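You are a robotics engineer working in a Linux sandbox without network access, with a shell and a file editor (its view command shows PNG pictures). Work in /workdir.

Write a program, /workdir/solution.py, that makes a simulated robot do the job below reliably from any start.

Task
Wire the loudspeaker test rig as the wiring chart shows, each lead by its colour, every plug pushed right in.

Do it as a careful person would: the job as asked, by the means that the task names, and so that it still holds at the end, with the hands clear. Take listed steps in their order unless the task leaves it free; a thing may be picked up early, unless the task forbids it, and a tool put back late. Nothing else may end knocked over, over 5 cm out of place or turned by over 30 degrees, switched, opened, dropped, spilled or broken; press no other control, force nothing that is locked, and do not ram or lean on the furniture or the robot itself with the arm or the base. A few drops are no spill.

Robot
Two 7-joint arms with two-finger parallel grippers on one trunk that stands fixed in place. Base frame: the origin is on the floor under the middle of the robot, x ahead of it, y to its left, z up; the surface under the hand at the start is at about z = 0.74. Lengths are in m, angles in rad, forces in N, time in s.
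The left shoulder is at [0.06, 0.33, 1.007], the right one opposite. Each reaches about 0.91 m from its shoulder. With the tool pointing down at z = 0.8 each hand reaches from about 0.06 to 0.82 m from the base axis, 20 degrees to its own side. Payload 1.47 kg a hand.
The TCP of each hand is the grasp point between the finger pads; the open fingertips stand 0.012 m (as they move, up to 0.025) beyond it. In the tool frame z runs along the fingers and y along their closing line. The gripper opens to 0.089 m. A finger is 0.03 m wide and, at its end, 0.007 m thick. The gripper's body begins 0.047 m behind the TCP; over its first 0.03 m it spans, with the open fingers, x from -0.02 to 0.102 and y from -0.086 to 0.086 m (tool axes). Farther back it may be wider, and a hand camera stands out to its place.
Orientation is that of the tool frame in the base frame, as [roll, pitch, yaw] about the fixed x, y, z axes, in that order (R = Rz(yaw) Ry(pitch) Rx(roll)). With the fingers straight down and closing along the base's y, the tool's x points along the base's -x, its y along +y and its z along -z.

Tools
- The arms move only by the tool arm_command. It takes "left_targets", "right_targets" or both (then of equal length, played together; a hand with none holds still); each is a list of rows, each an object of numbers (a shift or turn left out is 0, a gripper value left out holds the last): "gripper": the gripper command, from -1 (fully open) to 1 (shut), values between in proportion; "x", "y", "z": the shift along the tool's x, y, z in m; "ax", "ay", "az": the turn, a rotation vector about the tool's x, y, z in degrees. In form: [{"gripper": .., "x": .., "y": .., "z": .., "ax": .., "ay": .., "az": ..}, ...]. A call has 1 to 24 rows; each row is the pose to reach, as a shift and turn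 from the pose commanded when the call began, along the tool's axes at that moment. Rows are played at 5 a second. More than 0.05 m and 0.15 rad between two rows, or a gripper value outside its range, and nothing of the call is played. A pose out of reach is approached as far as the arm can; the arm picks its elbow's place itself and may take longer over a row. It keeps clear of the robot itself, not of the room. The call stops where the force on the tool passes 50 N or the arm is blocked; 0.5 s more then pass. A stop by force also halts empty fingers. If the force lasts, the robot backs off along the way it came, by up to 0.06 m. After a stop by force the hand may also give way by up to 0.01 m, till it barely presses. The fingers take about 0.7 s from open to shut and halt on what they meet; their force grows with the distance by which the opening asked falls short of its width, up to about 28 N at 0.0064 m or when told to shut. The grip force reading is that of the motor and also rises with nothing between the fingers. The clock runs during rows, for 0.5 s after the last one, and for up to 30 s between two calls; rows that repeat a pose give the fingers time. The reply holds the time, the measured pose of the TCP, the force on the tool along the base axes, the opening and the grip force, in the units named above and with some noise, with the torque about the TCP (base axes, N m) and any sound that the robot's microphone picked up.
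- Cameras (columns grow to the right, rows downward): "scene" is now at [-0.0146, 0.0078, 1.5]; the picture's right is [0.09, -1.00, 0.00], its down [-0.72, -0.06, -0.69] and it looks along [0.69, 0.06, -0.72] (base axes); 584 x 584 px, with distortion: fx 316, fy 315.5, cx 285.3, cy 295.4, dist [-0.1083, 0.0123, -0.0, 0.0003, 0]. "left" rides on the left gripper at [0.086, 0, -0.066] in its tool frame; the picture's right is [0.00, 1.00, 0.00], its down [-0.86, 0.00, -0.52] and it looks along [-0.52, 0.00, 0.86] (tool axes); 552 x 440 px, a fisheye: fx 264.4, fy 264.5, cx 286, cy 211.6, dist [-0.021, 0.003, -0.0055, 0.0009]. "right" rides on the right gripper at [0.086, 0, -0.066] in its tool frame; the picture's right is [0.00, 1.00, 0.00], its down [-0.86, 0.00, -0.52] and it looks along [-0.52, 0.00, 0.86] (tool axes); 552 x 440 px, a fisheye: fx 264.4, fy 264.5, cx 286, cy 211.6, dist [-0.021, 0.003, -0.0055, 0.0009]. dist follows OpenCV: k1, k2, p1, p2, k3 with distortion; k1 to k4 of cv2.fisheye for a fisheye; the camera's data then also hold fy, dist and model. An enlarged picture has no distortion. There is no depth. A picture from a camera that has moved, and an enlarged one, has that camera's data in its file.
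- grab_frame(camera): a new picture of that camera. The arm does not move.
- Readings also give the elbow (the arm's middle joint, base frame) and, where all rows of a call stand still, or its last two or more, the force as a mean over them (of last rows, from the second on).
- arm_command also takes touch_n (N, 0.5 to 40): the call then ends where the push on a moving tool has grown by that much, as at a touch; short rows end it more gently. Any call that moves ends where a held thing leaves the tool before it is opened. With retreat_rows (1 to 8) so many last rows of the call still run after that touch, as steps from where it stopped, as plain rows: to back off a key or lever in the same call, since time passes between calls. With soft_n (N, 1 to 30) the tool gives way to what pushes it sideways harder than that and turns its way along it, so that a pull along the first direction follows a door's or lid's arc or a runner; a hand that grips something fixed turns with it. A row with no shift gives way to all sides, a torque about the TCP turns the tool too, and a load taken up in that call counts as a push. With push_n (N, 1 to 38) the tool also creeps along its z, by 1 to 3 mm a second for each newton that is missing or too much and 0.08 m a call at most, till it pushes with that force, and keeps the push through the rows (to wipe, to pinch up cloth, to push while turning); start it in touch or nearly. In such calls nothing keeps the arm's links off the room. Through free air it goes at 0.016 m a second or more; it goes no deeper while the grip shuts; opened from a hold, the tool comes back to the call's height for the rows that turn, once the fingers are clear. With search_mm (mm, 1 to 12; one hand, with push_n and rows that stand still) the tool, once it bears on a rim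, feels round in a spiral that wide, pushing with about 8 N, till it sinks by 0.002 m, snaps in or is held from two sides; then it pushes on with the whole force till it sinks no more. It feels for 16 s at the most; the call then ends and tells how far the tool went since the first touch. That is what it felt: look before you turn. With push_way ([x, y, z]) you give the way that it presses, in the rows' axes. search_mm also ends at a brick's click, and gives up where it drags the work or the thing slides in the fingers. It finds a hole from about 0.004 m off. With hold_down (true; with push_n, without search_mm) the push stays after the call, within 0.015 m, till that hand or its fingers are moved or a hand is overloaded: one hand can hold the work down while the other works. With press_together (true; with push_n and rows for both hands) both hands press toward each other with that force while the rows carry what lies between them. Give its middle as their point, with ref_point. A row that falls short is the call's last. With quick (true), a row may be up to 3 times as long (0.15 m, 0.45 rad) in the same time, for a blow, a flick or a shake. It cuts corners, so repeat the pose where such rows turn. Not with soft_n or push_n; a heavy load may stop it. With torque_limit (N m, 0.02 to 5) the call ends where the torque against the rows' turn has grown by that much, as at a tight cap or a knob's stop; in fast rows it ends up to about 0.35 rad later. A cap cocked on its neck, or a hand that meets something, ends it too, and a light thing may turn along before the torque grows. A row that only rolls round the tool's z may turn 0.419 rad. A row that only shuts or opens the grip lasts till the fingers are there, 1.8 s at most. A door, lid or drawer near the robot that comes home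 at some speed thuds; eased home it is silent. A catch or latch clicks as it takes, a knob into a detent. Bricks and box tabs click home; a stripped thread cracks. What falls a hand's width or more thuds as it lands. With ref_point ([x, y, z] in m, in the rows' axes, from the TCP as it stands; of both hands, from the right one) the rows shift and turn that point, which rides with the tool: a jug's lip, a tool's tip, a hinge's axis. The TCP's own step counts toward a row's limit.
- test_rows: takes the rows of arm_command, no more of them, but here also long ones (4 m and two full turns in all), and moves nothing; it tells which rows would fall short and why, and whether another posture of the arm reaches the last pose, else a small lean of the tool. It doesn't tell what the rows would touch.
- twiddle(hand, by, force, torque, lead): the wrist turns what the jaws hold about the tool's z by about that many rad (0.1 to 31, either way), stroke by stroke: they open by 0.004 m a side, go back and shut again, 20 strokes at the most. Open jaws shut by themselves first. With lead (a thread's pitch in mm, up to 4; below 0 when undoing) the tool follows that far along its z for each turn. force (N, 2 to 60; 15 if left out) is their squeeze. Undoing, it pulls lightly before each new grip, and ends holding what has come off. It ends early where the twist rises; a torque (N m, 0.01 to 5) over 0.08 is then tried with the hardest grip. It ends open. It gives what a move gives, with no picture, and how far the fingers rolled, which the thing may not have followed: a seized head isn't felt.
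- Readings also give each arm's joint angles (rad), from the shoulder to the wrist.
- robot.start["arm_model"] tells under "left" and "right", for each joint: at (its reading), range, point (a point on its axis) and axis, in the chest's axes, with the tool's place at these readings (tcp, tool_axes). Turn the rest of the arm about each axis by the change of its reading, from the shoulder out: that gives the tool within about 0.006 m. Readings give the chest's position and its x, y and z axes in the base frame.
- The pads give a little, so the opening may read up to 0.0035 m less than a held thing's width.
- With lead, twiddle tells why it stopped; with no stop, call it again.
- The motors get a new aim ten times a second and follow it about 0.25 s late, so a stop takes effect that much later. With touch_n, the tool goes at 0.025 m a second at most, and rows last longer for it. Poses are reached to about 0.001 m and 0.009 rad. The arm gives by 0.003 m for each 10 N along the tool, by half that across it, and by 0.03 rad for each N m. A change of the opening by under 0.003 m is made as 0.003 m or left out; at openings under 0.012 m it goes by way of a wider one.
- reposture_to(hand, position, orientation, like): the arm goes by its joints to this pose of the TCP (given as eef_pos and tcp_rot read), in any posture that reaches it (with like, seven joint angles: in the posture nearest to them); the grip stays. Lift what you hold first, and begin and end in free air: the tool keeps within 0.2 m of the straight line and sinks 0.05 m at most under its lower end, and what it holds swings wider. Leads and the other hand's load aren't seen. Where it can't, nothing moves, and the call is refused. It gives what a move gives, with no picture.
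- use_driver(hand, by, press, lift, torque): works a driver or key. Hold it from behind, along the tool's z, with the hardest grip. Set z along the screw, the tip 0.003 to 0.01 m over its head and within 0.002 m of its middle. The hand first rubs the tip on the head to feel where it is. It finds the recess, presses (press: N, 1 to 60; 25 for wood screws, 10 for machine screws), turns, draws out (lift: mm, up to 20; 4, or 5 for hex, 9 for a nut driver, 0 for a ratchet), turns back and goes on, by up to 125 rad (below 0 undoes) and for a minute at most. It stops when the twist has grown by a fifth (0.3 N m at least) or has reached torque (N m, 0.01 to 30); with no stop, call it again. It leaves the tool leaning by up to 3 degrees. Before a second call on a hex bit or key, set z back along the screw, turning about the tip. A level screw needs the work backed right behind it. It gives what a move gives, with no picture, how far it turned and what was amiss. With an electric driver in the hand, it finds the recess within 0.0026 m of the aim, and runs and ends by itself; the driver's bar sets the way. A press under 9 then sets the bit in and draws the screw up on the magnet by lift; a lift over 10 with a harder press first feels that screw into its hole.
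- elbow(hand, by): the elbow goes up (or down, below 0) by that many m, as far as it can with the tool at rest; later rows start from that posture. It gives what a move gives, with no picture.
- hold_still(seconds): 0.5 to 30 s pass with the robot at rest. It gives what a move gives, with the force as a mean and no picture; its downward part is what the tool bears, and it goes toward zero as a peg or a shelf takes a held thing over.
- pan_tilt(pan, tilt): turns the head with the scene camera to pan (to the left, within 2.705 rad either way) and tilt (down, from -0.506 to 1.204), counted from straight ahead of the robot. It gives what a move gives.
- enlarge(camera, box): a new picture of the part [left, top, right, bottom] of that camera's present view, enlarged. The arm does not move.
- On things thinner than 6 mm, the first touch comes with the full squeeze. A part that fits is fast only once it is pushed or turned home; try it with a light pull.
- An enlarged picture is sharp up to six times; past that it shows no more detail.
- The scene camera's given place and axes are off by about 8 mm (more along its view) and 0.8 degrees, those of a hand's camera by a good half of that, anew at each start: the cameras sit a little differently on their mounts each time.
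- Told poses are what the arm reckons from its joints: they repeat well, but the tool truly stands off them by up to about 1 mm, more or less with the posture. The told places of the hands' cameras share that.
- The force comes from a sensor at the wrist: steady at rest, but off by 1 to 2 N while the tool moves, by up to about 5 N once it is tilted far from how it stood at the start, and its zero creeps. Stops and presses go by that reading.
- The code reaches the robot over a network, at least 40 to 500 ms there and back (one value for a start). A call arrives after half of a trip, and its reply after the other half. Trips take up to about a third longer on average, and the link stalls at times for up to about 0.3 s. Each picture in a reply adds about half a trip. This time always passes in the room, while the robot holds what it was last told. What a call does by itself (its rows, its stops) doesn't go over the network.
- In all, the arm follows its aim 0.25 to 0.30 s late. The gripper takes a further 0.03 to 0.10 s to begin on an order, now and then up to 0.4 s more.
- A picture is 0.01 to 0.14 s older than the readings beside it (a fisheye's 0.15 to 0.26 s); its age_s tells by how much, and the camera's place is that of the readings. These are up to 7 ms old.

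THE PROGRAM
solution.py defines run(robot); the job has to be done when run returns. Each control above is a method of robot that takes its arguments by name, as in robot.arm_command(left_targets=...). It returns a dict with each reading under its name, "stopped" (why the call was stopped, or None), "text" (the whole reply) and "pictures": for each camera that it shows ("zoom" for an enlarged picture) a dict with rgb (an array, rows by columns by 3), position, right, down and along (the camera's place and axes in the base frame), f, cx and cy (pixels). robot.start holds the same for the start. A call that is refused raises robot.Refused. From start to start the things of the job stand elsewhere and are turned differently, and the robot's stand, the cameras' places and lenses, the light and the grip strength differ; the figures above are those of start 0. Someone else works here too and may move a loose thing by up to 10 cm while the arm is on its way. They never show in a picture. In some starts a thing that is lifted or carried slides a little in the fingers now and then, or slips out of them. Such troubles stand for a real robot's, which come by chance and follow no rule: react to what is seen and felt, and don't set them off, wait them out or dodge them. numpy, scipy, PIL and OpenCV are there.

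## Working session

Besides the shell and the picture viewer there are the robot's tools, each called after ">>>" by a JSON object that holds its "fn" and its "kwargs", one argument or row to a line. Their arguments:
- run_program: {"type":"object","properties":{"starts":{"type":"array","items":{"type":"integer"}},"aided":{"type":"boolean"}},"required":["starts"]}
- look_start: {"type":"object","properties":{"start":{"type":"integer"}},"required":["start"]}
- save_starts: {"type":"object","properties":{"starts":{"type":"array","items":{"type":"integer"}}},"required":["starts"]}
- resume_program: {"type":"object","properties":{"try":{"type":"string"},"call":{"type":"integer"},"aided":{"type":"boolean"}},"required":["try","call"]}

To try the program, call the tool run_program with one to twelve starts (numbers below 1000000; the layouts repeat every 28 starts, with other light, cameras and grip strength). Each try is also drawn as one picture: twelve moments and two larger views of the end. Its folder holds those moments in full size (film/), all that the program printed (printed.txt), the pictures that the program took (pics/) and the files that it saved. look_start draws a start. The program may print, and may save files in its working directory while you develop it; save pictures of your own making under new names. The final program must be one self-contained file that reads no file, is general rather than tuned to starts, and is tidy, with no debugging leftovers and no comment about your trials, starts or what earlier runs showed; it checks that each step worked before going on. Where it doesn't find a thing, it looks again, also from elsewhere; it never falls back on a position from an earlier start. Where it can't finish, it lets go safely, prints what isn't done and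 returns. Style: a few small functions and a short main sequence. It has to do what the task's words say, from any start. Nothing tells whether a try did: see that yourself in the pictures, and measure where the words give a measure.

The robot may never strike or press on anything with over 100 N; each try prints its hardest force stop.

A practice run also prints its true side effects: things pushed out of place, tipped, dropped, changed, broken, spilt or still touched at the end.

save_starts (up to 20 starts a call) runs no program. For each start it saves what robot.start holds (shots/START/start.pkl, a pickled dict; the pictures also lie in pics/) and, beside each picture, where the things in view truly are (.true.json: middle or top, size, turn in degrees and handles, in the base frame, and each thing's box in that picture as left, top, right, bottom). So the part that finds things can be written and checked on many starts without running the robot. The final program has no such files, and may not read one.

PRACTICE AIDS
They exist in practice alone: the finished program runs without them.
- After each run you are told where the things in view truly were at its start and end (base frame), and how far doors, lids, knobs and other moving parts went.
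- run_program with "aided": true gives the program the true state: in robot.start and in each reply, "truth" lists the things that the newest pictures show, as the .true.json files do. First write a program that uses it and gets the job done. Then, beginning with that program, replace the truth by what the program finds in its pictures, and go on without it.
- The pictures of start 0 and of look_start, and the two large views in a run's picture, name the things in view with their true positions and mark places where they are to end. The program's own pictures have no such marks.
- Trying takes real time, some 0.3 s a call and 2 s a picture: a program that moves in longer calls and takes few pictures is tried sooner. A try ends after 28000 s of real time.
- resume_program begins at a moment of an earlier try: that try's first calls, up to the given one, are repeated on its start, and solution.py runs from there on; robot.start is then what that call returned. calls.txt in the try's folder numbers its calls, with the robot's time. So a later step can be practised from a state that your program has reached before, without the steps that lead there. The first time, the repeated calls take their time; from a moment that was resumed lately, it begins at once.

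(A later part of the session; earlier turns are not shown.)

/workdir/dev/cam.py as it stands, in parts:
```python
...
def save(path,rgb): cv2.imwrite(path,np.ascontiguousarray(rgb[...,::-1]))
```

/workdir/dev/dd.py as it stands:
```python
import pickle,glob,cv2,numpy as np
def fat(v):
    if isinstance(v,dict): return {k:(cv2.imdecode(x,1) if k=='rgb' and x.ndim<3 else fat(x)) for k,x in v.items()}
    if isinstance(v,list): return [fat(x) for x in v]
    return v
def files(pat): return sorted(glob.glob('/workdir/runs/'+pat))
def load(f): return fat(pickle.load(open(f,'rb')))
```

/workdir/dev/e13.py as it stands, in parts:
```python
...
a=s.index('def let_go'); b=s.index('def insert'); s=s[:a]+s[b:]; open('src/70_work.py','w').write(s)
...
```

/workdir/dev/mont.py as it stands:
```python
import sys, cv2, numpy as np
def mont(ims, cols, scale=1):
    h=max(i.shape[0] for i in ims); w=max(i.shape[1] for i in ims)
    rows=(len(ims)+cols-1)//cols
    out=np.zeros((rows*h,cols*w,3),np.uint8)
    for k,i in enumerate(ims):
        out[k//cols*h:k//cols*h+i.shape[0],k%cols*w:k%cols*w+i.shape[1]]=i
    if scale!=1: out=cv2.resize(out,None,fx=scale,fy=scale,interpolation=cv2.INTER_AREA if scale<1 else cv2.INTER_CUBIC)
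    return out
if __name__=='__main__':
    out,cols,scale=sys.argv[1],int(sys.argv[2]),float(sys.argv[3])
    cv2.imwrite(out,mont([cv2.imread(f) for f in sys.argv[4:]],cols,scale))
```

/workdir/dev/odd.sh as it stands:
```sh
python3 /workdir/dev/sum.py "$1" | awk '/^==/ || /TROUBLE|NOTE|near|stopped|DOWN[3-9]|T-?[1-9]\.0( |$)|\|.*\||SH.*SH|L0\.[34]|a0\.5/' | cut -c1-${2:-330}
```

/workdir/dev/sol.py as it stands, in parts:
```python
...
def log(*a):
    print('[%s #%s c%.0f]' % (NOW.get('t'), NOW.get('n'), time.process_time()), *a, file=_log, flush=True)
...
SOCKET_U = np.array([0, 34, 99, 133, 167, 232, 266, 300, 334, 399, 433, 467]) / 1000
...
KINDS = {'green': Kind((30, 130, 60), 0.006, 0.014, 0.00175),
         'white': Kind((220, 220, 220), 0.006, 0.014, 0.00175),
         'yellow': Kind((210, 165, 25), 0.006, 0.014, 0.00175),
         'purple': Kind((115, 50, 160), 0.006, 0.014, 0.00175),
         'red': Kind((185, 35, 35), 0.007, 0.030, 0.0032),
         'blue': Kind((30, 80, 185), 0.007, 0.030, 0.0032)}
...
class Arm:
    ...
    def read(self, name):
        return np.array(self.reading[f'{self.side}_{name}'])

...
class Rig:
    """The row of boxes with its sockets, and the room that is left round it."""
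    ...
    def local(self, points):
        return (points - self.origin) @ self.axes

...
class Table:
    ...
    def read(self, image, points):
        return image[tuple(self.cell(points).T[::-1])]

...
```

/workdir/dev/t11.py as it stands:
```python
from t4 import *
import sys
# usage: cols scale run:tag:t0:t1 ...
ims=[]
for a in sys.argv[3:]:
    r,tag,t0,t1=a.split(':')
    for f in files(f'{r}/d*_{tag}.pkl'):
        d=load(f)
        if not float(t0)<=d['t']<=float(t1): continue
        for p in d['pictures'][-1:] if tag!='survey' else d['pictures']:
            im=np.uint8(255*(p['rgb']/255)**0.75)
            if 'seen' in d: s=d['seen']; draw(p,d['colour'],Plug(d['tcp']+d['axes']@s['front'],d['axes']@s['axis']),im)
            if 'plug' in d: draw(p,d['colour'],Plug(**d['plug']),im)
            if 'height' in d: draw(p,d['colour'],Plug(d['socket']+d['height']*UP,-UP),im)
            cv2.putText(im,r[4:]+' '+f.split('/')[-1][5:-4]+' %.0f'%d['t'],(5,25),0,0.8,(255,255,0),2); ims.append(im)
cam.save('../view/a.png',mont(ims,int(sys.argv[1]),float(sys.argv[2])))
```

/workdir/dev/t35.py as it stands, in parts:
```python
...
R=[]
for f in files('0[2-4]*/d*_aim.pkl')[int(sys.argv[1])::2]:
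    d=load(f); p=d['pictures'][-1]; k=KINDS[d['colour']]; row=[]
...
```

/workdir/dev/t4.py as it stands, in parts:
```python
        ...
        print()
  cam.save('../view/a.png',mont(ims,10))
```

View /workdir/view/a.png

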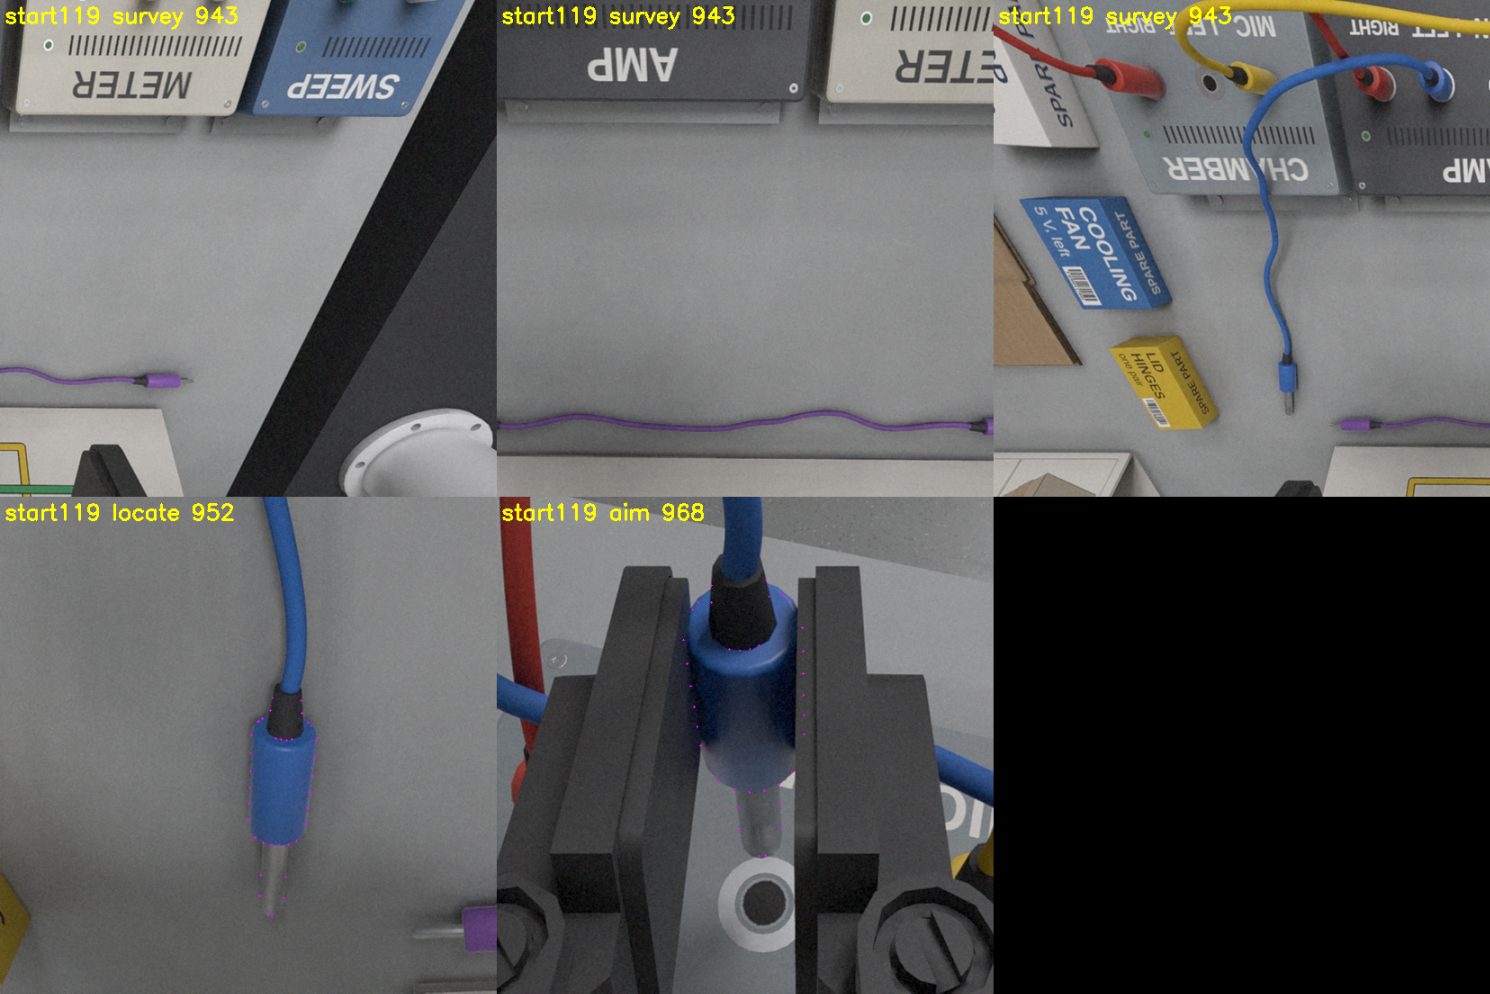

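```bash
cd /workdir/dev; cat t27.py; cat t31.py
```

```text
from t4 import *
import sys,re,glob
rows=[]
for r in sorted(sum([glob.glob('../runs/'+a) for a in sys.argv[1:]],[])):
    F=files(r.split('/')[-1]+'/d*end.pkl')
    if not F: continue
    L=open(r+'/log.txt').read()
    T={}
    for f in F:
        for t in load(f)['truth'] or []:
            if 'lead' in t['name']: T[t['name'].split()[0]]=t['centre']
    st=re.search(r'STATE \S+ \[.*?\] \[.*?\] (\[.*?\]) (\S+)',L)
    if not st: continue
    rig=Rig(eval(st[1]),float(st[2]))
    jobs={}
    order=[]
    for part in L.split('>> ')[1:]:
        if 'standing' not in part: continue
        c=part.split()[0]; s=int(re.search(r'socket (\d+)',part)[1]); h=int(re.search(r'head (-?\d+)',part)[1]); w=re.search(r'way heading (-?\d+) bend (\S+)',part)
        pos=re.search(r'located \S+ \[\s*(\S+)\s+(\S+)',part)
        jobs.setdefault(c,[]).append((s,h,int(w[1]),float(w[2]),round(float(pos[1])),round(float(pos[2])),'REV' in part.split('\n')[0])); order.append(s)
    for c,j in jobs.items():
        if len(j)==2 and c in T:
            rows.append((c,round(T[c][2]*1000),r.split('/')[-1],j,(rig.local(np.array(T[c]))*1000).round()[:2],order))
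for c,z,r,j,m,o in sorted(rows,key=lambda x:x[:2]): print(c,z,r[-9:],j[0][:3],j[1],m,'inside filled' ,[s for s in o[:o.index(j[1][0])] if min(j[0][0],j[1][0])<s<max(j[0][0],j[1][0])])
from t4 import *
import sys,re,glob
rows=[]
for r in sorted(sum([glob.glob('../runs/'+a) for a in sys.argv[1:]],[])):
    F=files(r.split('/')[-1]+'/d*end.pkl')
    if not F: continue
    L=open(r+'/log.txt').read()
    T={};Y={}
    for f in F:
        for t in load(f)['truth'] or []:
            if 'plug' in t['name']: Y[tuple(t['centre'])]=t['yaw']
            if 'lead' in t['name']: T[t['name'].split()[0]]=t['centre']
    st=re.search(r'STATE \S+ \[.*?\] \[.*?\] (\[.*?\]) (\S+)',L)
    if not st: continue
    rig=Rig(eval(st[1]),float(st[2]))
    jobs={}
    order=[]
    for part in L.split('>> ')[1:]:
        if 'standing' not in part: continue
        c=part.split()[0]; s=int(re.search(r'socket (\d+)',part)[1]); h=int(re.search(r'head (-?\d+)',part)[1]); w=re.search(r'way heading (-?\d+) bend (\S+)',part)
        pos=re.search(r'located \S+ \[\s*(\S+)\s+(\S+)',part)
        jobs.setdefault(c,[]).append((s,h,int(w[1]),float(w[2]),round(float(pos[1])),round(float(pos[2])),'REV' in part.split('\n')[0])); order.append(s)
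    for c,j in jobs.items():
        if len(j)==2 and c in T:
            ya=[[y for p,y in Y.items() if np.linalg.norm((np.array(p)-rig.sockets[k])[:2])<0.005] for k in sorted([j[0][0],j[1][0]])]
            if not all(ya): continue
            tw=round(np.degrees(wrap(np.radians(ya[1][0]-ya[0][0]-180))))
            rows.append((c,tw,round(T[c][2]*1000),r.split('/')[-1],j,(rig.local(np.array(T[c]))*1000).round()[:2],order))
for c,tw,z,r,j,m,o in sorted(rows,key=lambda x:x[:2]): print(c,'tw',tw,'z',z,r[-9:],j[0][:3],j[1],m,'inside filled' ,[s for s in o[:o.index(j[1][0])] if min(j[0][0],j[1][0])<s<max(j[0][0],j[1][0])])
```

```bash
cd /workdir/dev; cat > t38.py <<'EOF'
from t4 import *
import sys,re,glob
rows=[]
for r in sorted(sum([glob.glob('../runs/'+a) for a in sys.argv[1:]],[])):
    F=files(r.split('/')[-1]+'/d*end.pkl')
    if not F: continue
    L=open(r+'/log.txt').read(); T={}
    for f in F:
        for t in load(f)['truth'] or []:
            if 'lead' in t['name']: T[t['name'].split()[0]]=t['centre']
    st=re.search(r'STATE \S+ \[.*?\] \[.*?\] (\[.*?\]) (\S+)',L)
    if not st: continue
    rig=Rig(eval(st[1]),float(st[2])); jobs={}
    for part in L.split('>> ')[1:]:
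        if 'standing' not in part: continue
        c=part.split()[0]; s=int(re.search(r'socket (\d+)',part)[1]); h=int(re.search(r'head (-?\d+)',part)[1]); w=re.search(r'way heading (-?\d+) bend (\S+)',part)
        pos=re.search(r'located \S+ \[\s*(\S+)\s+(\S+)',part); tow=re.search(r'tow \[(.*?)\]',part)[1].split()
        jobs.setdefault(c,[]).append(dict(s=s,h=h,H=int(w[1]),bend=float(w[2]),u=float(pos[1]),v=float(pos[2]),rev='REV' in part.split('\n')[0],up=float(tow[2]),n=part.count('standing')))
    for c,j in jobs.items():
        if len(j)==2 and c in T:
            sg=np.sign(j[1]['s']-j[0]['s']); m=rig.local(np.array(T[c]))*1000
            rows.append(dict(j[1],c=c,run=r.split('/')[-1],z=m[2],mv=m[1],mu=sg*(m[0]-500*(SOCKET_U[j[0]['s']]+SOCKET_U[j[1]['s']])),du=sg*(j[1]['u']-1000*SOCKET_U[j[1]['s']]),sg=sg))
im=np.full((900,1500,3),255,np.uint8)
for k,c in enumerate(KINDS):
    x0,y0=k%3*500,k//3*450
    P=lambda du,z:(int(x0+200+du*1.3),int(y0+420-z*3.2))
    cv2.putText(im,c,(x0+10,y0+25),0,0.8,(0,0,0),2)
    for du in range(-150,201,50): cv2.line(im,P(du,0),P(du,120),(200,200,200) if du else (0,0,0)); cv2.putText(im,str(du),P(du-10,-6),0,0.45,(0,0,0))
    for z in range(0,121,20): cv2.line(im,P(-150,z),P(200,z),(220,220,220)); cv2.putText(im,str(z),P(202,z),0,0.45,(0,0,0))
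    for r in rows:
        if r['c']==c:
            col={0:(255,0,0),50:(0,160,0),100:(0,0,255)}.get(int(r['up']),(0,0,0))
            cv2.circle(im,P(r['du'],r['z']),5,col,1 if r['rev'] or r['sg']<0 else -1)
            if r['n']>1: cv2.circle(im,P(r['du'],r['z']),10,(0,0,0),1)
cam.save('../view/a.png',im)
for r in sorted(rows,key=lambda r:(r['c'],r['z'])):
    if r['z']<55: print(r['c'],r['run'][-8:],' '.join('%s=%g'%(k,round(r[k],1)) for k in 'z mu mv du v h H bend up sg rev n'.split()))
EOF
python3 t38.py '02[0-3]*' '048*'
```

```text
blue start119 z=43.4 mu=40.3 mv=0.3 du=41.9 v=226.1 h=75 H=15 bend=-0.5 up=50 sg=1 rev=0 n=4
green start132 z=34 mu=-21.8 mv=6.4 du=-186 v=145.2 h=150 H=-15 bend=-0.5 up=100 sg=-1 rev=0 n=1
green start100 z=34.8 mu=-20.8 mv=-9.6 du=16 v=145.4 h=28 H=-15 bend=0.3 up=100 sg=1 rev=0 n=1
green start134 z=38.5 mu=-21.3 mv=9.5 du=-174.7 v=123.3 h=161 H=-15 bend=0.3 up=100 sg=-1 rev=0 n=1
green start124 z=39.5 mu=-4.6 mv=-5.6 du=40.6 v=134.9 h=19 H=0 bend=0.3 up=100 sg=1 rev=0 n=1
green _start91 z=42.5 mu=0.2 mv=-5 du=39.6 v=148.5 h=22 H=-15 bend=0.3 up=100 sg=1 rev=0 n=1
green _start78 z=45.8 mu=-22.7 mv=11 du=-116.9 v=104.4 h=170 H=-30 bend=-0.5 up=100 sg=-1 rev=0 n=1
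green _start61 z=50.8 mu=-28.3 mv=-14 du=5.9 v=121.8 h=8 H=-15 bend=0.3 up=100 sg=1 rev=0 n=1
purple start132 z=44 mu=38.3 mv=-6.6 du=79.1 v=230.5 h=67 H=0 bend=-0.5 up=100 sg=1 rev=0 n=1
purple start111 z=49.7 mu=33.4 mv=-14.9 du=42.8 v=227.3 h=85 H=0 bend=-0.5 up=100 sg=1 rev=0 n=1
purple start103 z=53.3 mu=38.2 mv=-3 du=73.9 v=218.6 h=71 H=0 bend=-0.5 up=100 sg=1 rev=0 n=1
red _start90 z=34.1 mu=-10.9 mv=-14.8 du=-24.1 v=178.5 h=57 H=15 bend=0.3 up=100 sg=1 rev=0 n=1
red _start98 z=36.2 mu=-6.7 mv=-17.4 du=-24.4 v=174 h=54 H=15 bend=0.3 up=100 sg=1 rev=0 n=1
red _start65 z=37.1 mu=-20.9 mv=-18.1 du=-108.2 v=195.9 h=92 H=30 bend=-0.5 up=100 sg=1 rev=0 n=1
red _start95 z=39.4 mu=7.8 mv=-13.1 du=-76.2 v=195.3 h=80 H=15 bend=0.3 up=100 sg=1 rev=0 n=1
red _start77 z=40.3 mu=14.9 mv=-16.1 du=-144.7 v=229.7 h=113 H=15 bend=0.3 up=100 sg=1 rev=0 n=1
red _start92 z=41.8 mu=-37 mv=-7.4 du=-82.9 v=192.9 h=52 H=15 bend=0.3 up=100 sg=1 rev=0 n=1
red start111 z=42.7 mu=-36.6 mv=-7.1 du=-106.8 v=187 h=61 H=30 bend=0.3 up=100 sg=1 rev=0 n=1
red _start61 z=48.8 mu=-16.9 mv=-10.4 du=-38.6 v=190.9 h=55 H=15 bend=0.3 up=100 sg=1 rev=0 n=1
white _start58 z=41.9 mu=-2 mv=-15.5 du=129.9 v=128 h=17 H=-15 bend=-0.5 up=100 sg=1 rev=0 n=1
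yellow _start58 z=35.9 mu=-3.5 mv=-5.2 du=-129.9 v=215.8 h=57 H=15 bend=-0.5 up=100 sg=1 rev=0 n=1
yellow start103 z=39.3 mu=-0.3 mv=-8 du=-119.8 v=210.3 h=58 H=15 bend=-0.5 up=100 sg=1 rev=0 n=1
```

View /workdir/view/a.png

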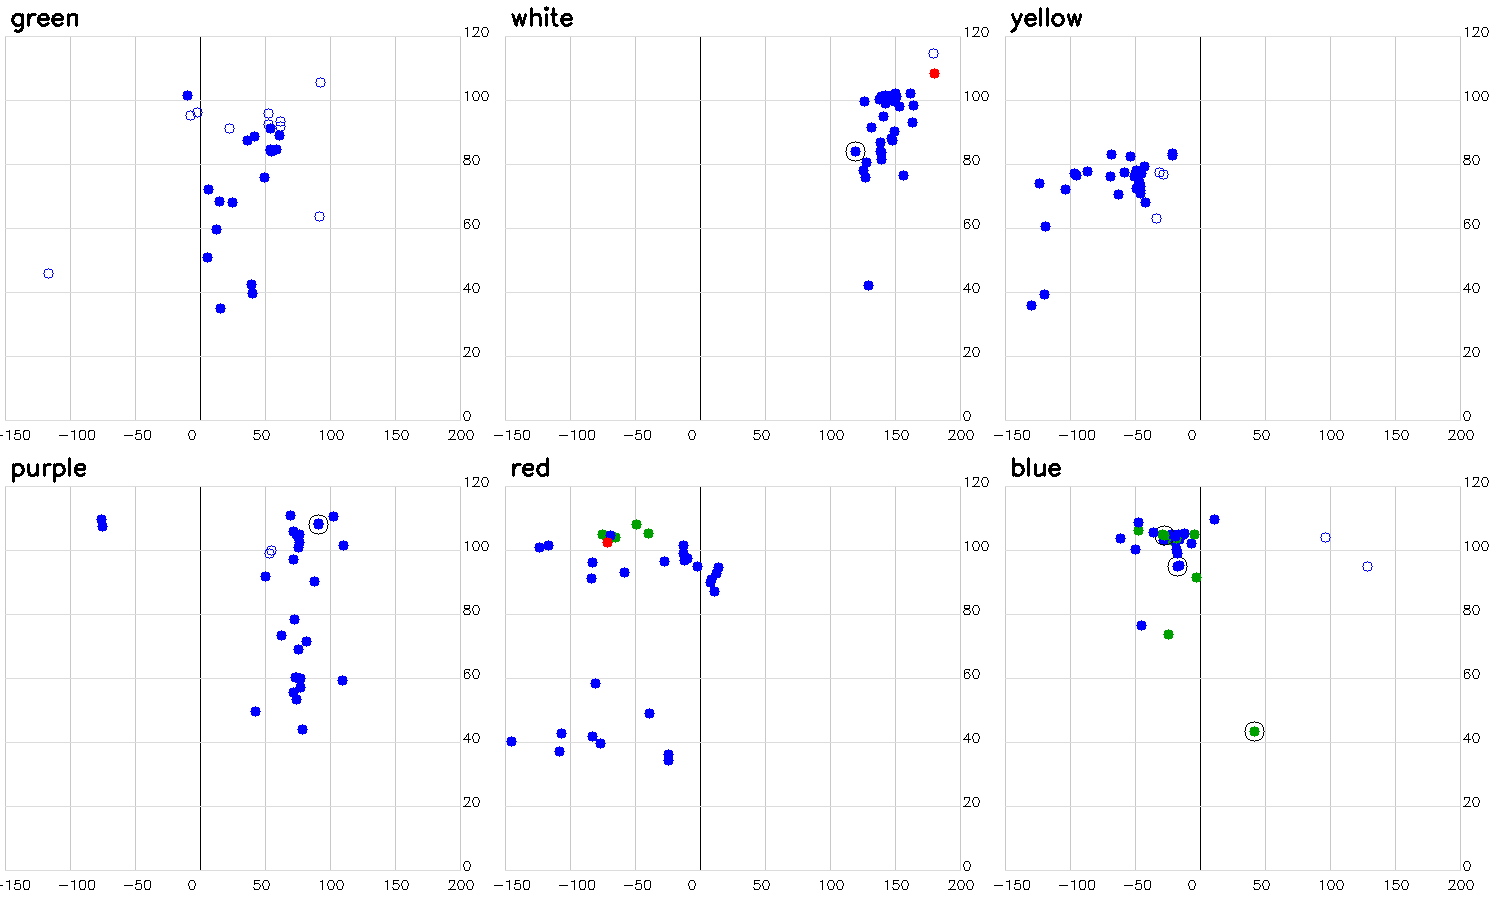

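```bash
cd /workdir/dev; diff old/summit/60_choose.py old/v22/60_choose.py; grep -n ">> purple" ../runs/048_start1{32,27,19}/log.txt ../runs/02[0-3]_start1{11,03}/log.txt | cut -c1-150; for r in 048_start132 048_start127 048_start119; do grep -B12 ">> purple" ../runs/$r/log.txt | grep "move" | tail -1 | cut -c1-60; done; grep -B12 ">> blue" ../runs/048_start119/log.txt | grep "move" | tail -1 | cut -c1-60; sed -n '536,544p' ../runs/048_start119/calls.txt | cut -c1-100
```

```text
3,4c3,4
< Job = namedtuple('Job', 'colour plug socket roll facing tow rise')
< Way = namedtuple('Way', 'home aside above grasp lifted towed halfway summit gate seat away risen end')
---
> Job = namedtuple('Job', 'colour plug socket roll facing tow')
> Way = namedtuple('Way', 'home aside above grasp lifted towed halfway gate seat away risen end')
33,34c33
<     summit = shifted(gate, max(0, seat[2] + job.rise - gate[2]) * UP)
<     halfway = np.r_[0.43 * (towed[:3] + summit[:3]) + 0.14 * rig.home[:3] - 0.008 * UP, seat[3] + bend, 0.3, 0]
---
>     halfway = np.r_[0.43 * (towed[:3] + gate[:3]) + 0.14 * rig.home[:3] - 0.008 * UP, seat[3] + bend, 0.3, 0]
38,40c37,39
<         gate, summit = (shifted(seat, height * UP + 0.01 * back) for height in (0.1, max(0.1, job.rise)))
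<         halfway[:3], risen[2] = summit[:3] + 0.02 * UP - 0.06 * back, rig.home[2]
<     return Way(home, aside, above, grasp, above, towed, halfway, summit, gate, seat, away, risen, home)
---
>         halfway[:3], gate = seat[:3] + 0.12 * UP - 0.05 * back, shifted(seat, 0.1 * UP + 0.01 * back)
>         risen[2] = rig.home[2]
>     return Way(home, aside, above, grasp, above, towed, halfway, gate, seat, away, risen, home)
174c173
< def possible_jobs(arm, rig, table, colour, pair, failed):
---
> def possible_jobs(arm, rig, table, colour, sockets, failed):
177,178d175
<     sockets = [socket for socket in pair if socket not in rig.filled]
<     rise = np.sqrt(max(0, ARCH ** 2 - np.ptp(SOCKET_U[pair]) ** 2))
182c179
<         job = Job(colour, plug, socket, rolls[k], facing, np.zeros(3), 0)
---
>         job = Job(colour, plug, socket, rolls[k], facing, np.zeros(3))
188,189c185
<                 yield (cost + 10 * (len(sockets) - 1) + 2 * (1 - share),
<                        job._replace(tow=share * 0.1 * UP, rise=share * rise))
---
>                 yield cost + 10 * (len(sockets) - 1) + 2 * (1 - share), job._replace(tow=share * ARCH * UP)
198c194
<         if any(len(found) < empty[colour] for colour, found in plugs.items()):
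---
>         if any(len(found) < len(empty[colour]) for colour, found in plugs.items()):
200c196
<             plugs = {colour: loose_plugs(views[-1], rig, colour, empty[colour], found)
---
>             plugs = {colour: loose_plugs(views[-1], rig, colour, len(empty[colour]), found)
../runs/048_start132/log.txt:619:[689.8 #504 c86] >> purple [ 35. 271.] socket 4  roll0.03 tow [0. 0. 0.] trail [346. 209.]
../runs/048_start132/log.txt:673:[755.6 #553 c89] >> purple [346. 232.] socket 6   tow [  0.   0. 100.] trail 
../runs/048_start127/log.txt:664:[867.4 #530 c84] >> purple [ 21. 267.] socket 4   tow [0. 0. 0.] trail [344. 210.]
../runs/048_start127/log.txt:707:[930.2 #569 c87] >> purple [344. 218.] socket 6   tow [  0.   0. 100.] trail 
../runs/048_start119/log.txt:789:[1096.8 #642 c95] >> purple [ 21. 267.] socket 4   tow [0. 0. 0.] trail [343. 211.]
../runs/048_start119/log.txt:861:[1203.0 #706 c101] >> purple [338. 215.] socket 6   tow [  0.   0. 100.] trail 
../runs/023_start111/log.txt:601:[680.6 #485 c94] >> purple [-35. 275.] socket 4  roll0.06 tow [0. 0. 0.] trail [324. 225.]
../runs/023_start111/log.txt:648:[736.4 #528 c97] >> purple [310. 227.] socket 6   tow [  0.   0. 100.] trail 
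../runs/023_start103/log.txt:484:[580.4 #378 c86] >> purple [ 21. 267.] socket 4   tow [0. 0. 0.] trail [343. 211.]
../runs/023_start103/log.txt:532:[640.8 #420 c91] >> purple [340. 218.] socket 6   tow [  0.   0. 100.] trail 
[754.1 #549 c88]    move left 13 off [ 0.8 -0.2  0.9] q [ 0.
[928.0 #565 c86]    move left 13 off [ 0.8 -1.1  0.2] q [ 1.
[1197.1 #701 c99]    move left 13 off [0.7 0.2 1.3] q [ 0.45
[941.1 #538 c89]    move left 12 off [-0.4 -0.5  0.1] q [ 1.
536 937.1 s arm_command
537 937.6 s enlarge
538 941.1 s arm_command
539 942.7 s arm_command
540 943.1 s enlarge
541 943.7 s enlarge
542 944.3 s enlarge
543 949.4 s arm_command
544 949.8 s enlarge
```

>>> {"fn": "save_starts", "kwargs": {
  "starts": [132,127,134,124]
}}

```text
shots/132: start.pkl, pics/000_scene.true.json, pics/000_right.true.json, pics/000_left.true.json
shots/127: start.pkl, pics/000_scene.true.json, pics/000_right.true.json, pics/000_left.true.json
shots/134: start.pkl, pics/000_scene.true.json, pics/000_right.true.json, pics/000_left.true.json
shots/124: start.pkl, pics/000_scene.true.json, pics/000_right.true.json, pics/000_left.true.json
```

```bash
cd /workdir/dev; cat >> t38.py <<'EOF'
print()
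for r in sorted(rows,key=lambda r:(r['c'],r['z'])):
    if r['c'] in('purple',) : print(r['c'],r['run'][-8:],' '.join('%s=%g'%(k,round(r[k],1)) for k in 'z mu mv du v h H bend'.split()))
import collections
print(collections.Counter((r['c'],r['bend'],r['H']) for r in rows if r['c']=='blue'))
EOF
python3 t38.py '02[0-3]*' '048*' | sed -n '/^$/,$p'; cat t29.py
```

```text
purple start132 z=44 mu=38.3 mv=-6.6 du=79.1 v=230.5 h=67 H=0 bend=-0.5
purple start111 z=49.7 mu=33.4 mv=-14.9 du=42.8 v=227.3 h=85 H=0 bend=-0.5
purple start103 z=53.3 mu=38.2 mv=-3 du=73.9 v=218.6 h=71 H=0 bend=-0.5
purple _start95 z=55.4 mu=43.8 mv=-1.5 du=72.1 v=217.2 h=74 H=0 bend=-0.5
purple _start99 z=57.1 mu=44.5 mv=-0.1 du=77.6 v=219.1 h=73 H=0 bend=-0.5
purple _start68 z=59.1 mu=42.2 mv=-3.1 du=109.3 v=198.6 h=59 H=0 bend=-0.5
purple start127 z=59.8 mu=41 mv=-2.2 du=77.2 v=217.1 h=72 H=0 bend=-0.5
purple _start65 z=60.1 mu=40.1 mv=-4.1 du=74.2 v=218.8 h=73 H=0 bend=-0.5
purple _start98 z=60.2 mu=40.3 mv=-4.2 du=73.4 v=216.2 h=74 H=0 bend=-0.5
purple _start78 z=68.8 mu=30.2 mv=-37 du=75.7 v=215.7 h=72 H=0 bend=0.3
purple _start76 z=71.3 mu=19.1 mv=-45.1 du=82 v=212.4 h=69 H=0 bend=-0.5
purple _start90 z=73.1 mu=21.2 mv=-51.3 du=62.8 v=229.9 h=76 H=0 bend=-0.5
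purple start119 z=78.4 mu=48.3 mv=-6.3 du=72.7 v=214.2 h=75 H=0 bend=0.3
purple _start97 z=90.3 mu=29.2 mv=-32.7 du=88.3 v=198.7 h=68 H=0 bend=-0.5
purple start110 z=91.8 mu=18.9 mv=-38.7 du=50.4 v=227.3 h=82 H=0 bend=0.3
purple start121 z=97.1 mu=25.6 mv=-30.2 du=72 v=215.4 h=73 H=0 bend=-0.5
purple start114 z=99.1 mu=21.4 mv=-32.1 du=53.3 v=220.4 h=99 H=-15 bend=-0.5
purple _start58 z=99.9 mu=20.1 mv=-33 du=54.7 v=223.9 h=101 H=-15 bend=0.3
purple _start79 z=100.6 mu=11.7 mv=-36.8 du=75.5 v=218.8 h=71 H=0 bend=-0.5
purple start124 z=101.5 mu=13 mv=-33.4 du=110.5 v=197.7 h=61 H=0 bend=0.3
purple start134 z=102.5 mu=11.8 mv=-32.5 du=76.8 v=215.1 h=71 H=0 bend=0.3
purple start123 z=104 mu=12.1 mv=-30 du=76.1 v=217.4 h=72 H=0 bend=0.3
purple start100 z=104.8 mu=12.6 mv=-27.8 du=76.9 v=216.1 h=71 H=0 bend=-0.5
purple _start61 z=104.8 mu=13.2 mv=-25.7 du=74.2 v=216.8 h=74 H=0 bend=0.3
purple _start92 z=105.8 mu=21 mv=-21.2 du=72.3 v=231.8 h=71 H=0 bend=0.3
purple _start74 z=107.4 mu=24.6 mv=-12.6 du=-75.3 v=267.5 h=108 H=15 bend=0.3
purple start133 z=107.9 mu=15.6 mv=-25.9 du=91 v=216.3 h=66 H=0 bend=0.3
purple _start77 z=108.3 mu=12.9 mv=-20.9 du=91.1 v=219.1 h=65 H=0 bend=0.3
purple start130 z=109.6 mu=19.8 mv=-18.1 du=-75.8 v=268.9 h=108 H=15 bend=0.3
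purple _start91 z=110.5 mu=15.7 mv=-12.1 du=102.8 v=232.3 h=67 H=0 bend=0.3
purple _start85 z=110.8 mu=14.9 mv=-16.1 du=69.5 v=233.3 h=72 H=0 bend=0.3
Counter({('blue', 0.3, 15): 27, ('blue', -0.5, 15): 3, ('blue', -0.5, 0): 1})
from t4 import *
import sys,glob
ims=[]
for f in sorted(sum([glob.glob('../runs/'+a+'/d*_x.pkl') for a in sys.argv[3:]],[])):
    d=load(f)
    for p in d['pictures']:
        im=np.uint8(255*(p['rgb']/255)**0.75); im=cv2.resize(im,(560,560)); cv2.putText(im,f[8:-6]+' %s'%d['t'],(5,25),0,0.8,(255,255,0),2); ims.append(im)
cam.save('../view/a.png',mont(ims,int(sys.argv[1]),float(sys.argv[2])))
```

```bash
cd /workdir/dev; sed -i '/^print()$/,$d' t38.py; cat >> t38.py <<'EOF'
print()
import collections
G=collections.defaultdict(list)
for r in rows: G[r['c'],int(r['sg']),'R'*r['rev'],r['H'],r['bend']].append((round(r['z']),round(r['mu'])))
for k in sorted(G): print(k,' '.join('%d/%d'%x for x in sorted(G[k])))
EOF
python3 t38.py '02[0-3]*' '048*' | sed -n '/^$/,$p'
```

```text
('blue', -1, '', 0, -0.5) 95/23
('blue', -1, '', 15, -0.5) 104/13
('blue', 1, '', 15, -0.5) 43/40 103/11
('blue', 1, '', 15, 0.3) 74/39 76/27 91/28 95/29 95/30 99/11 100/15 100/21 102/14 103/10 103/11 103/11 103/13 103/15 104/10 104/10 104/15 105/10 105/11 105/11 105/11 105/11 105/12 105/13 106/11 109/13 109/13
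('green', -1, '', -30, -0.5) 46/-23 92/7 93/11 96/8
('green', -1, '', -30, 0.3) 92/8
('green', -1, '', -15, -0.5) 34/-22 91/5 95/6 96/7
('green', -1, '', -15, 0.3) 38/-21
('green', 1, '', -15, -0.5) 89/6
('green', 1, '', -15, 0.3) 35/-21 42/0 51/-28 68/-8 72/-4 76/0 91/5
('green', 1, '', 0, -0.5) 60/-12 84/5 85/5 87/2
('green', 1, '', 0, 0.3) 39/-5 68/-7 84/4 84/6 88/4 101/5
('green', 1, 'R', 195, -0.5) 64/21 105/3
('purple', -1, '', -15, -0.5) 99/21
('purple', -1, '', -15, 0.3) 100/20
('purple', 1, '', 0, -0.5) 44/38 50/33 53/38 55/44 57/45 59/42 60/40 60/40 60/41 71/19 73/21 90/29 97/26 101/12 105/13
('purple', 1, '', 0, 0.3) 69/30 78/48 92/19 101/13 102/12 104/12 105/13 106/21 108/13 108/16 110/16 111/15
('purple', 1, '', 15, 0.3) 107/25 110/20
('red', 1, '', 15, -0.5) 87/7
('red', 1, '', 15, 0.3) 34/-11 36/-7 39/8 40/15 42/-37 49/-17 58/-9 90/2 91/-10 91/2 93/-5 95/0 96/0 97/-1 97/1 99/1 101/3 101/4 101/4 102/7 104/-4 104/5 105/5 105/7 108/3
('red', 1, '', 30, -0.5) 37/-21
('red', 1, '', 30, 0.3) 43/-37 93/6 94/4 96/-6
('white', 1, '', -15, -0.5) 42/-2 76/4 78/0 81/2 84/0 87/4 88/4 99/8 100/6 101/9 102/10 102/14
('white', 1, '', -15, 0.3) 76/13 80/-2 83/9 84/11 87/11 90/10 91/5 93/9 95/9 98/10 100/9 100/10 101/10 101/10 101/11 101/11
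('white', 1, '', 0, 0.3) 98/10
('white', 1, '', 15, 0.3) 108/16
('white', 1, 'R', 225, -0.5) 115/11
('yellow', -1, '', -15, -0.5) 63/-1 77/3 77/3
('yellow', 1, '', 15, -0.5) 36/-3 39/0 60/0 68/0 71/2 72/-1 73/2 74/2 74/2 75/1 76/2 76/4 77/3 77/3 77/5 79/3 83/4 83/5
('yellow', 1, '', 15, 0.3) 70/-2 72/1 72/2 76/1 77/2 78/0 78/3 78/3 82/1 83/1
```

```bash
cd /workdir/dev; sh odd.sh '048_start1[123][0-8]' 330 | grep -v "^== 048_start120" | cut -c1-330 | head -50;  sh odd.sh '048_start12[1]' 330 >/dev/null
```

```text
== 048_start112
#162 white [257 155] s2 REV tow [0 0 100] L0.68 h44 d1 H210 | a0.61 l5.1 r0.29 #175 NOTE sweep | a0.69 l11.6 r0.2 #183 NOTE sweep | a0.74 l11.2 r0.37 #189 NOTE sweep | a0.67 l11.8 r0.36 e3.9/12.0F SHT-0.0/35.5 S-0.8/0.49 T0.0
#287 red [461 175] s11 REV tow [0 0 50] L0.49 h-3 d-3 H180 | a0.67 l10.8 r0.79 e4.2/29.3F SHT-0.0/35.5 S-0.4/0.62 T0.0
#340 yellow [21 207] s3>[348 171] #343 TROUBLE the right arm did not get there #344 {'stopped': 'stopped in row 6 (right hand): the arm was blocked; the commanded pose is now the m #344(near 0.0 dq 0.32)
#391 yellow [379 183] s9 tow [0 0 100] #392(near 1.1 dq 0.03) L0.68 h46 d0 H45 | a0.71 l11.8 r0.52 #404 NOTE sweep #408(near 11.7 dq 0.03) #409(near 1.5 dq 0.03) | a0.72 l11.8 r0.79 e3.4/14.4F SHT0.4/32.2 S-1.4/0.71 T0.0
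#443 blue [99 245] s7 tow [-120 0 140]>[310 255] L0.61 h183 d0 H30 | a0.82 l11.1 r0.49 #456 NOTE sweep | a0.79 l11.1 r0.87 e1.5/28.2T SHF2.5/32.1 #491(near 1.0 dq 0.02) S-0.6/0.74 T0.0 SHF0.4/34.3 S-2.2/0.72 T0.0
== 048_start114
#479 purple [114 221] s4 tow [0 0 100] L0.66 h99 d-1 H-15 | a0.79 l13.5 r0.6 e1.0/7.5F SHT-1.2/32.8 S-0.4/0.68 T #520 TROUBLE no plug lay within reach DOWN2.6 pull clear left 0.0 [-90. 30. 0.] [-0.23 #533 TROUBLE no plug lay within reach DOWN2.6 pull clear left 0.0 [-90. 30. 0.] [-0.23 #546 TROUBLE no plug lay within reach pull 
 #3(near 131.9 dq 0.0) #7 TROUBLE the sockets were not found #7 END []
== 048_start121
#110 white [-15 105] s0 tow [-80 80 80]>[244 127] L0.62 h-178 d2 H-15 | a0.74 l13.2 r0.93 e1.2/12.8T SHF2.5/32.7 S0.2/0.61 T0.0 SHF-1.2/42.5 S0.4/0.66 T0.0
#386 blue [45 237] s7 tow [-40 0 0]>[407 237] L0.67 h180 d0 H0 | a0.86 l12.2 r0.85 e1.9/24.9F SHT2.1/32.4 S-0.2/0.77 T0.0 SHF-1.3/36.4 S0.2/0.76 T0.0
#497 purple [21 267] s4>[343 211] L0.65 h180 d0 H-15 DOWN3.7 | a0.76 l12.6 r0.91 e0.7/6.9F SHT3.8/32.6 S-0.4/0.73 T SHF-1.3/34.4 S-0.4/0.71 T
== 048_start123
== 048_start124
#492 purple [141 252] s4>[359 197] L0.64 h-171 d-1 H-15 | a0.79 l12.7 r0.84 e2.4/10.5F SHF1.6/32.6 S2.6/0.62 T SHT-1.1/38.3 S-0.4/0.72 T
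== 048_start127
#28 white [5 96] s0 tow [-39 132 200]>[206 182] L0.68 h-174 d2 H-30 | a0.7 l12.6 r0.96 e0.8/12.6T SHF2.2/32.9 S0.0/0.73 T0.0 SHF-1.2/42. S0.4/0.67 T0.0
#77 white [221 157] s2 tow [0 0 100] L0.79 h36 d7 H-15 | a0.69 l13.4 r0.86 e-0.5/6.5F SHT3.7/32.6 S-0.6/0.62 T0.0 SHF-0.8/36.2 S-0.2/0.72 T0.0
#125 green [95 122] s1 tow [-78 124 80]>[274 134] L0.66 h-175 d0 H-15 | a0.78 l12.7 r0.96 e1.0/7.0F SHT3.7/33. S-0.6/0.5 T0.0 SHF-0.8/35.3 S-0.2/0.67 T0.0
#406 blue [43 239] s7>[437 226] L0.67 h180 d0 H0 | a0.83 l12.5 r0.86 e3.5/19.1F SHT2.2/33.8 S0.2/0.66 T0.0 SHF-1.4/38.8 S-0.2/0.62 T0.0
#465 blue [414 217] s10 tow [0 0 100] L0.69 h99 d-1 H15 | a0.76 l12.5 r0.86 e2.3/17.0F SHT4.2/32.1 S0.4/0.73 T0.0 SHF-1.8/37.1 S0.4/0.71 T0.0
== 048_start130
== 048_start132
#302 yellow [21 207] s3>[350 169] L0.75 h180 d0 H-15 | a0.8 l12.2 r0.89 e4.3/10.8F SHF1.2/34.9 S1.8/0.79 T4.0 SHT-1.4/36.7 S-0.6/0.76 T0.0
#504 purple [35 271] s4 roll003>[346 209] L0.66 h-180 d1 H-15 | a0.78 l12.3 r0.47 #516 NOTE sweep | a0.78 l12.3 r0.84 e2.8/9.1F SHT-1.5/37.1 S-1.0/0.58 T
== 048_start133
#297 yellow [21 207] s3>[348 171] L0.73 h180 d0 H-15 | a0.78 l12.3 r0.56 e3.1/13.7T SHF2.4/32.1 S0.0/0.41 T0.0 SHF-0.9/34.3 S0.0/0.47 T0.0
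#499 purple [23 281] s4 roll012>[335 218] L0.64 h-180 d0 H-15 DOWN1.2 | a0.76 l12.1 r0.48 #511 NOTE sweep | a0.77 l11.6 r0.67 e3.7/10.7F SHT0.1/33.1 S0.8/0.69 T0.0
#548 purple [358 220] s6 tow [0 0 100] L0.63 h66 d-1 H0 | a0.79 l12.2 r0.89 e4.4/13.5T SHF2.2/33. S0.0/0.58 T SHF-1.0/37.1 S0.2/0.61 T #601 END [0, 1, 2, 3, 4, 5, 6, 7, 8, 9, 10, 11]
== 048_start134
#494 purple [344 218] s6 tow [0 0 100] L0.65 h71 d0 H0 | a0.79 l12.9 r0.88 e1.2/7.7F SHT-0.6/34.7 S-1.4/0.66 T #539 TROUBLE no plug lay within reach pull clear left 0.0137 [-75. 30. 0.] [-0
```

```bash
cd /workdir/dev; grep -h -B1 "NOTE sweep" ../runs/048_start1{12,32,33}/log.txt | grep aim | cut -c1-30; grep -n -A14 ">> yellow \[ 21. 207.\]" ../runs/048_start112/log.txt | head -24 | cut -c1-230; cat > t39.py <<'EOF'
from t4 import *
import sys,re,glob
ims=[]
for r in sorted(sum([glob.glob('../runs/'+a) for a in sys.argv[3:]],[])):
    T=[float(t) for t in re.findall(r'\[(\S+) #\d+ c\d+\] NOTE sweep',open(r+'/log.txt').read())]; nxt=False
    for f in sorted(glob.glob(r+'/d*_aim.pkl')):
        d=pickle.load(open(f,'rb'))
        if d['t'] in T or nxt:
            nxt=d['t'] in T; d=load(f); im=np.uint8(255*(d['pictures'][-1]['rgb']/255)**0.75)
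            cv2.putText(im,r[-3:]+' %.0f'%d['t']+' sweep'*nxt,(5,35),0,1.2,(255,255,0),2); ims.append(im)
cam.save('../view/a.png',mont(ims,int(sys.argv[1]),float(sys.argv[2])))
EOF
python3 t39.py 6 0.45 048_start112 048_start132 048_start133
```

```text
[303.7 #175 c62]   aim 0.61 [-
[315.4 #183 c63]   aim 0.69 [-
[323.2 #189 c64]   aim 0.74 [-
[650.9 #404 c101]   aim 0.71 [
[723.0 #456 c107]   aim 0.82 [
[713.2 #516 c88]   aim 0.78 [-
[831.6 #511 c87]   aim 0.76 [-
432:[547.2 #340 c88] >> yellow [ 21. 207.] socket 3   tow [0. 0. 0.] trail [348. 171.]
433-[556.5 #341 c88]    move right 14 off [ 0.2  0.5 -0.7] q [0.16 0.47 0.5  1.78 0.   0.98 1.4 ] elbow [ 0.23 -0.28  1.25] unforeseen 0.04 near 0.0
434-[558.0 #343 c88]    move right 3 off [-10.2  -9.2 -10.7] q [ 0.26  0.7   0.45  1.54 -0.07  1.02  1.44] elbow [ 0.27 -0.25  1.2 ] unforeseen 0.04 near 0.0
435-[558.0 #343 c88] TROUBLE the right arm did not get there
436-[558.0 #343 c88]   plan 0.04 0 of 4  {}
437-[559.8 #344 c88]    ! arm_command {'stopped': 'stopped in row 6 (right hand): the arm was blocked; the commanded pose is now the measured', 'stopped in row 6 (right hand)': 'the arm was blocked; the commanded pose is now the m
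438-[559.8 #344 c88]    move right 6 off [ -42.1  -17.1 -100.3] q [0.26 0.53 0.46 1.52 0.   1.31 1.44] elbow [ 0.24 -0.26  1.24] unforeseen 0.32 near 0.0
439-[559.8 #344 c88]   plan 0.22 0 of 4  {25: 0.2}
440-[561.8 #345 c88]    move right 6 off [3.8 0.1 3.2] q [ 0.39  0.64  0.44  0.78 -0.01  1.93  1.54] elbow [ 0.25 -0.23  1.22] unforeseen 0.1 near 0.3
441-[561.8 #345 c88]   plan 0.13 0 of 1  {}
442-[565.2 #346 c88]    move right 14 off [ 0.1 -0.2  0.6] q [ 0.27  0.36  0.11  1.44 -0.04  1.35  2.74] elbow [ 0.2  -0.28  1.26] unforeseen 0.02 near 0.0
443-[565.2 #349 c89]   found yellow 0.95 [433. 207.] 0
444-[565.2 #349 c89]   found yellow 0.93 [ 21. 207.] 180
445-[565.2 #349 c89]   found purple 0.96 [371. 266.] -11
446-[565.2 #349 c89]   found purple 0.96 [-39. 316.] 169
--
451:[565.2 #349 c94] >> yellow [ 21. 207.] socket 3   tow [0. 0. 0.] trail [348. 171.]
452-[574.9 #350 c94]    move right 14 off [-0.1 -0.3 -0.2] q [0.2  0.46 0.46 1.78 0.02 0.98 1.39] elbow [ 0.22 -0.27  1.25] unforeseen 0.03 near 0.0
453-[576.5 #352 c94]    move right 3 off [-0.2 -0.5  0.5] q [ 0.29  0.7   0.42  1.5  -0.04  1.03  1.43] elbow [ 0.27 -0.24  1.2 ] unforeseen 0.01 near 0.0
454-[576.5 #353 c95]   located 0.68 [ 22.0502 207.3276   5.1891] head 180 dip -1 moved [ 0.9738 -0.5118 -2.8109]
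455-[576.5 #353 c95]   plan 1.2 11 of 16  {25: 0.5, 26: 0.2}
456-[576.5 #353 c95]   way heading 30 bend 0.3
457-[580.5 #355 c95]    move right 5 off [ 0.8  0.7 -0.1] q [ 0.29  0.8   0.42  1.52 -0.09  0.91  1.44] elbow [ 0.29 -0.24  1.18] unforeseen 0.03 near 0.0
458-[582.5 #356 c95]   down True high 0.4 [-0.1  0.   1.3]
```

View /workdir/view/a.png

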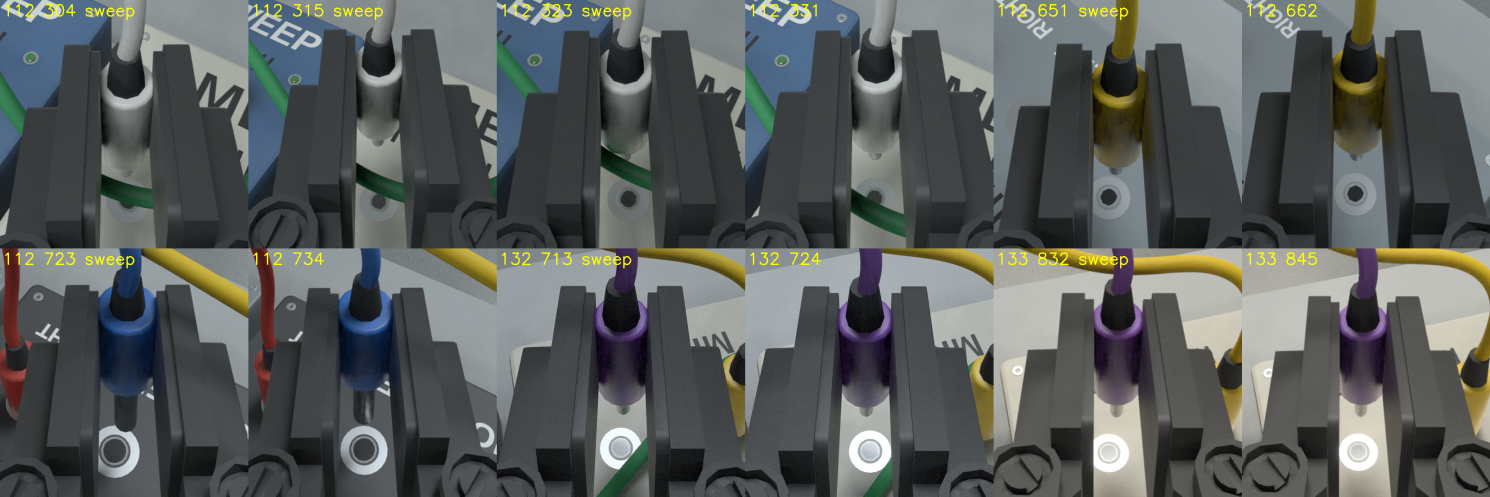

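```bash
cd /workdir/dev; ls ../runs/048_start112/film; head -8 ../runs/048_start112/log.txt | cut -c1-200; sed -n '339,346p' ../runs/048_start112/calls.txt; python3 t11.py 3 0.6 048_start112:locate:570:580 048_start112:survey:545:548; python3 mont.py ../view/b.png 3 0.8 $(ls ../runs/048_start112/film/*.png | sed -n '7,9p')
```

```text
00_0s.png
01_44s.png
02_82s.png
03_118s.png
04_176s.png
05_233s.png
06_327s.png
07_407s.png
08_560s.png
09_767s.png
10_854s.png
11_983s.png
[None #0 c4]   plan 0.35 0 of 7  {16: 0.2}
[7.5 #1 c4]    move left 15 off [-0.2  1.   0.4] q [ 0.12 -0.38 -0.56  1.89 -0.2   1.58 -2.26] elbow [-0.    0.37  1.3 ] unforeseen 0.01 near 0.2
[7.5 #1 c4]   plan 0.66 0 of 1 swing {}
[13.9 #2 c4]    swing right off [0.4014 0.2003 0.    ] q [ 1.17  0.52 -1.08  1.48  0.46  1.41  2.44] dq [-0.03 -0.03  0.06  0.   -0.04 -0.02  0.02] elbow [ 0.17 -0.19  1.25]
[13.9 #2 c4]   plan 0.01 0 of 1  {}
[13.9 #5 c5] row 0.8499431690939988 [0.006 0.    0.008 0.018]
[13.9 #5 c6] adjust [5, 6, 6] [ 0.  -0.4  0.8 -0.1 -2.3 -1.3] [ 0.3621 -0.0518  0.7864 -0.782 ] [0.0872 0.1286 0.1426]
[13.9 #5 c6]   plan 2.01 38 of 45  {}
339 547.5 s enlarge
340 547.7 s enlarge
341 556.5 s arm_command
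342 556.7 s enlarge
343 558.0 s arm_command
344 559.8 s arm_command
345 561.8 s arm_command
346 565.2 s arm_command
```

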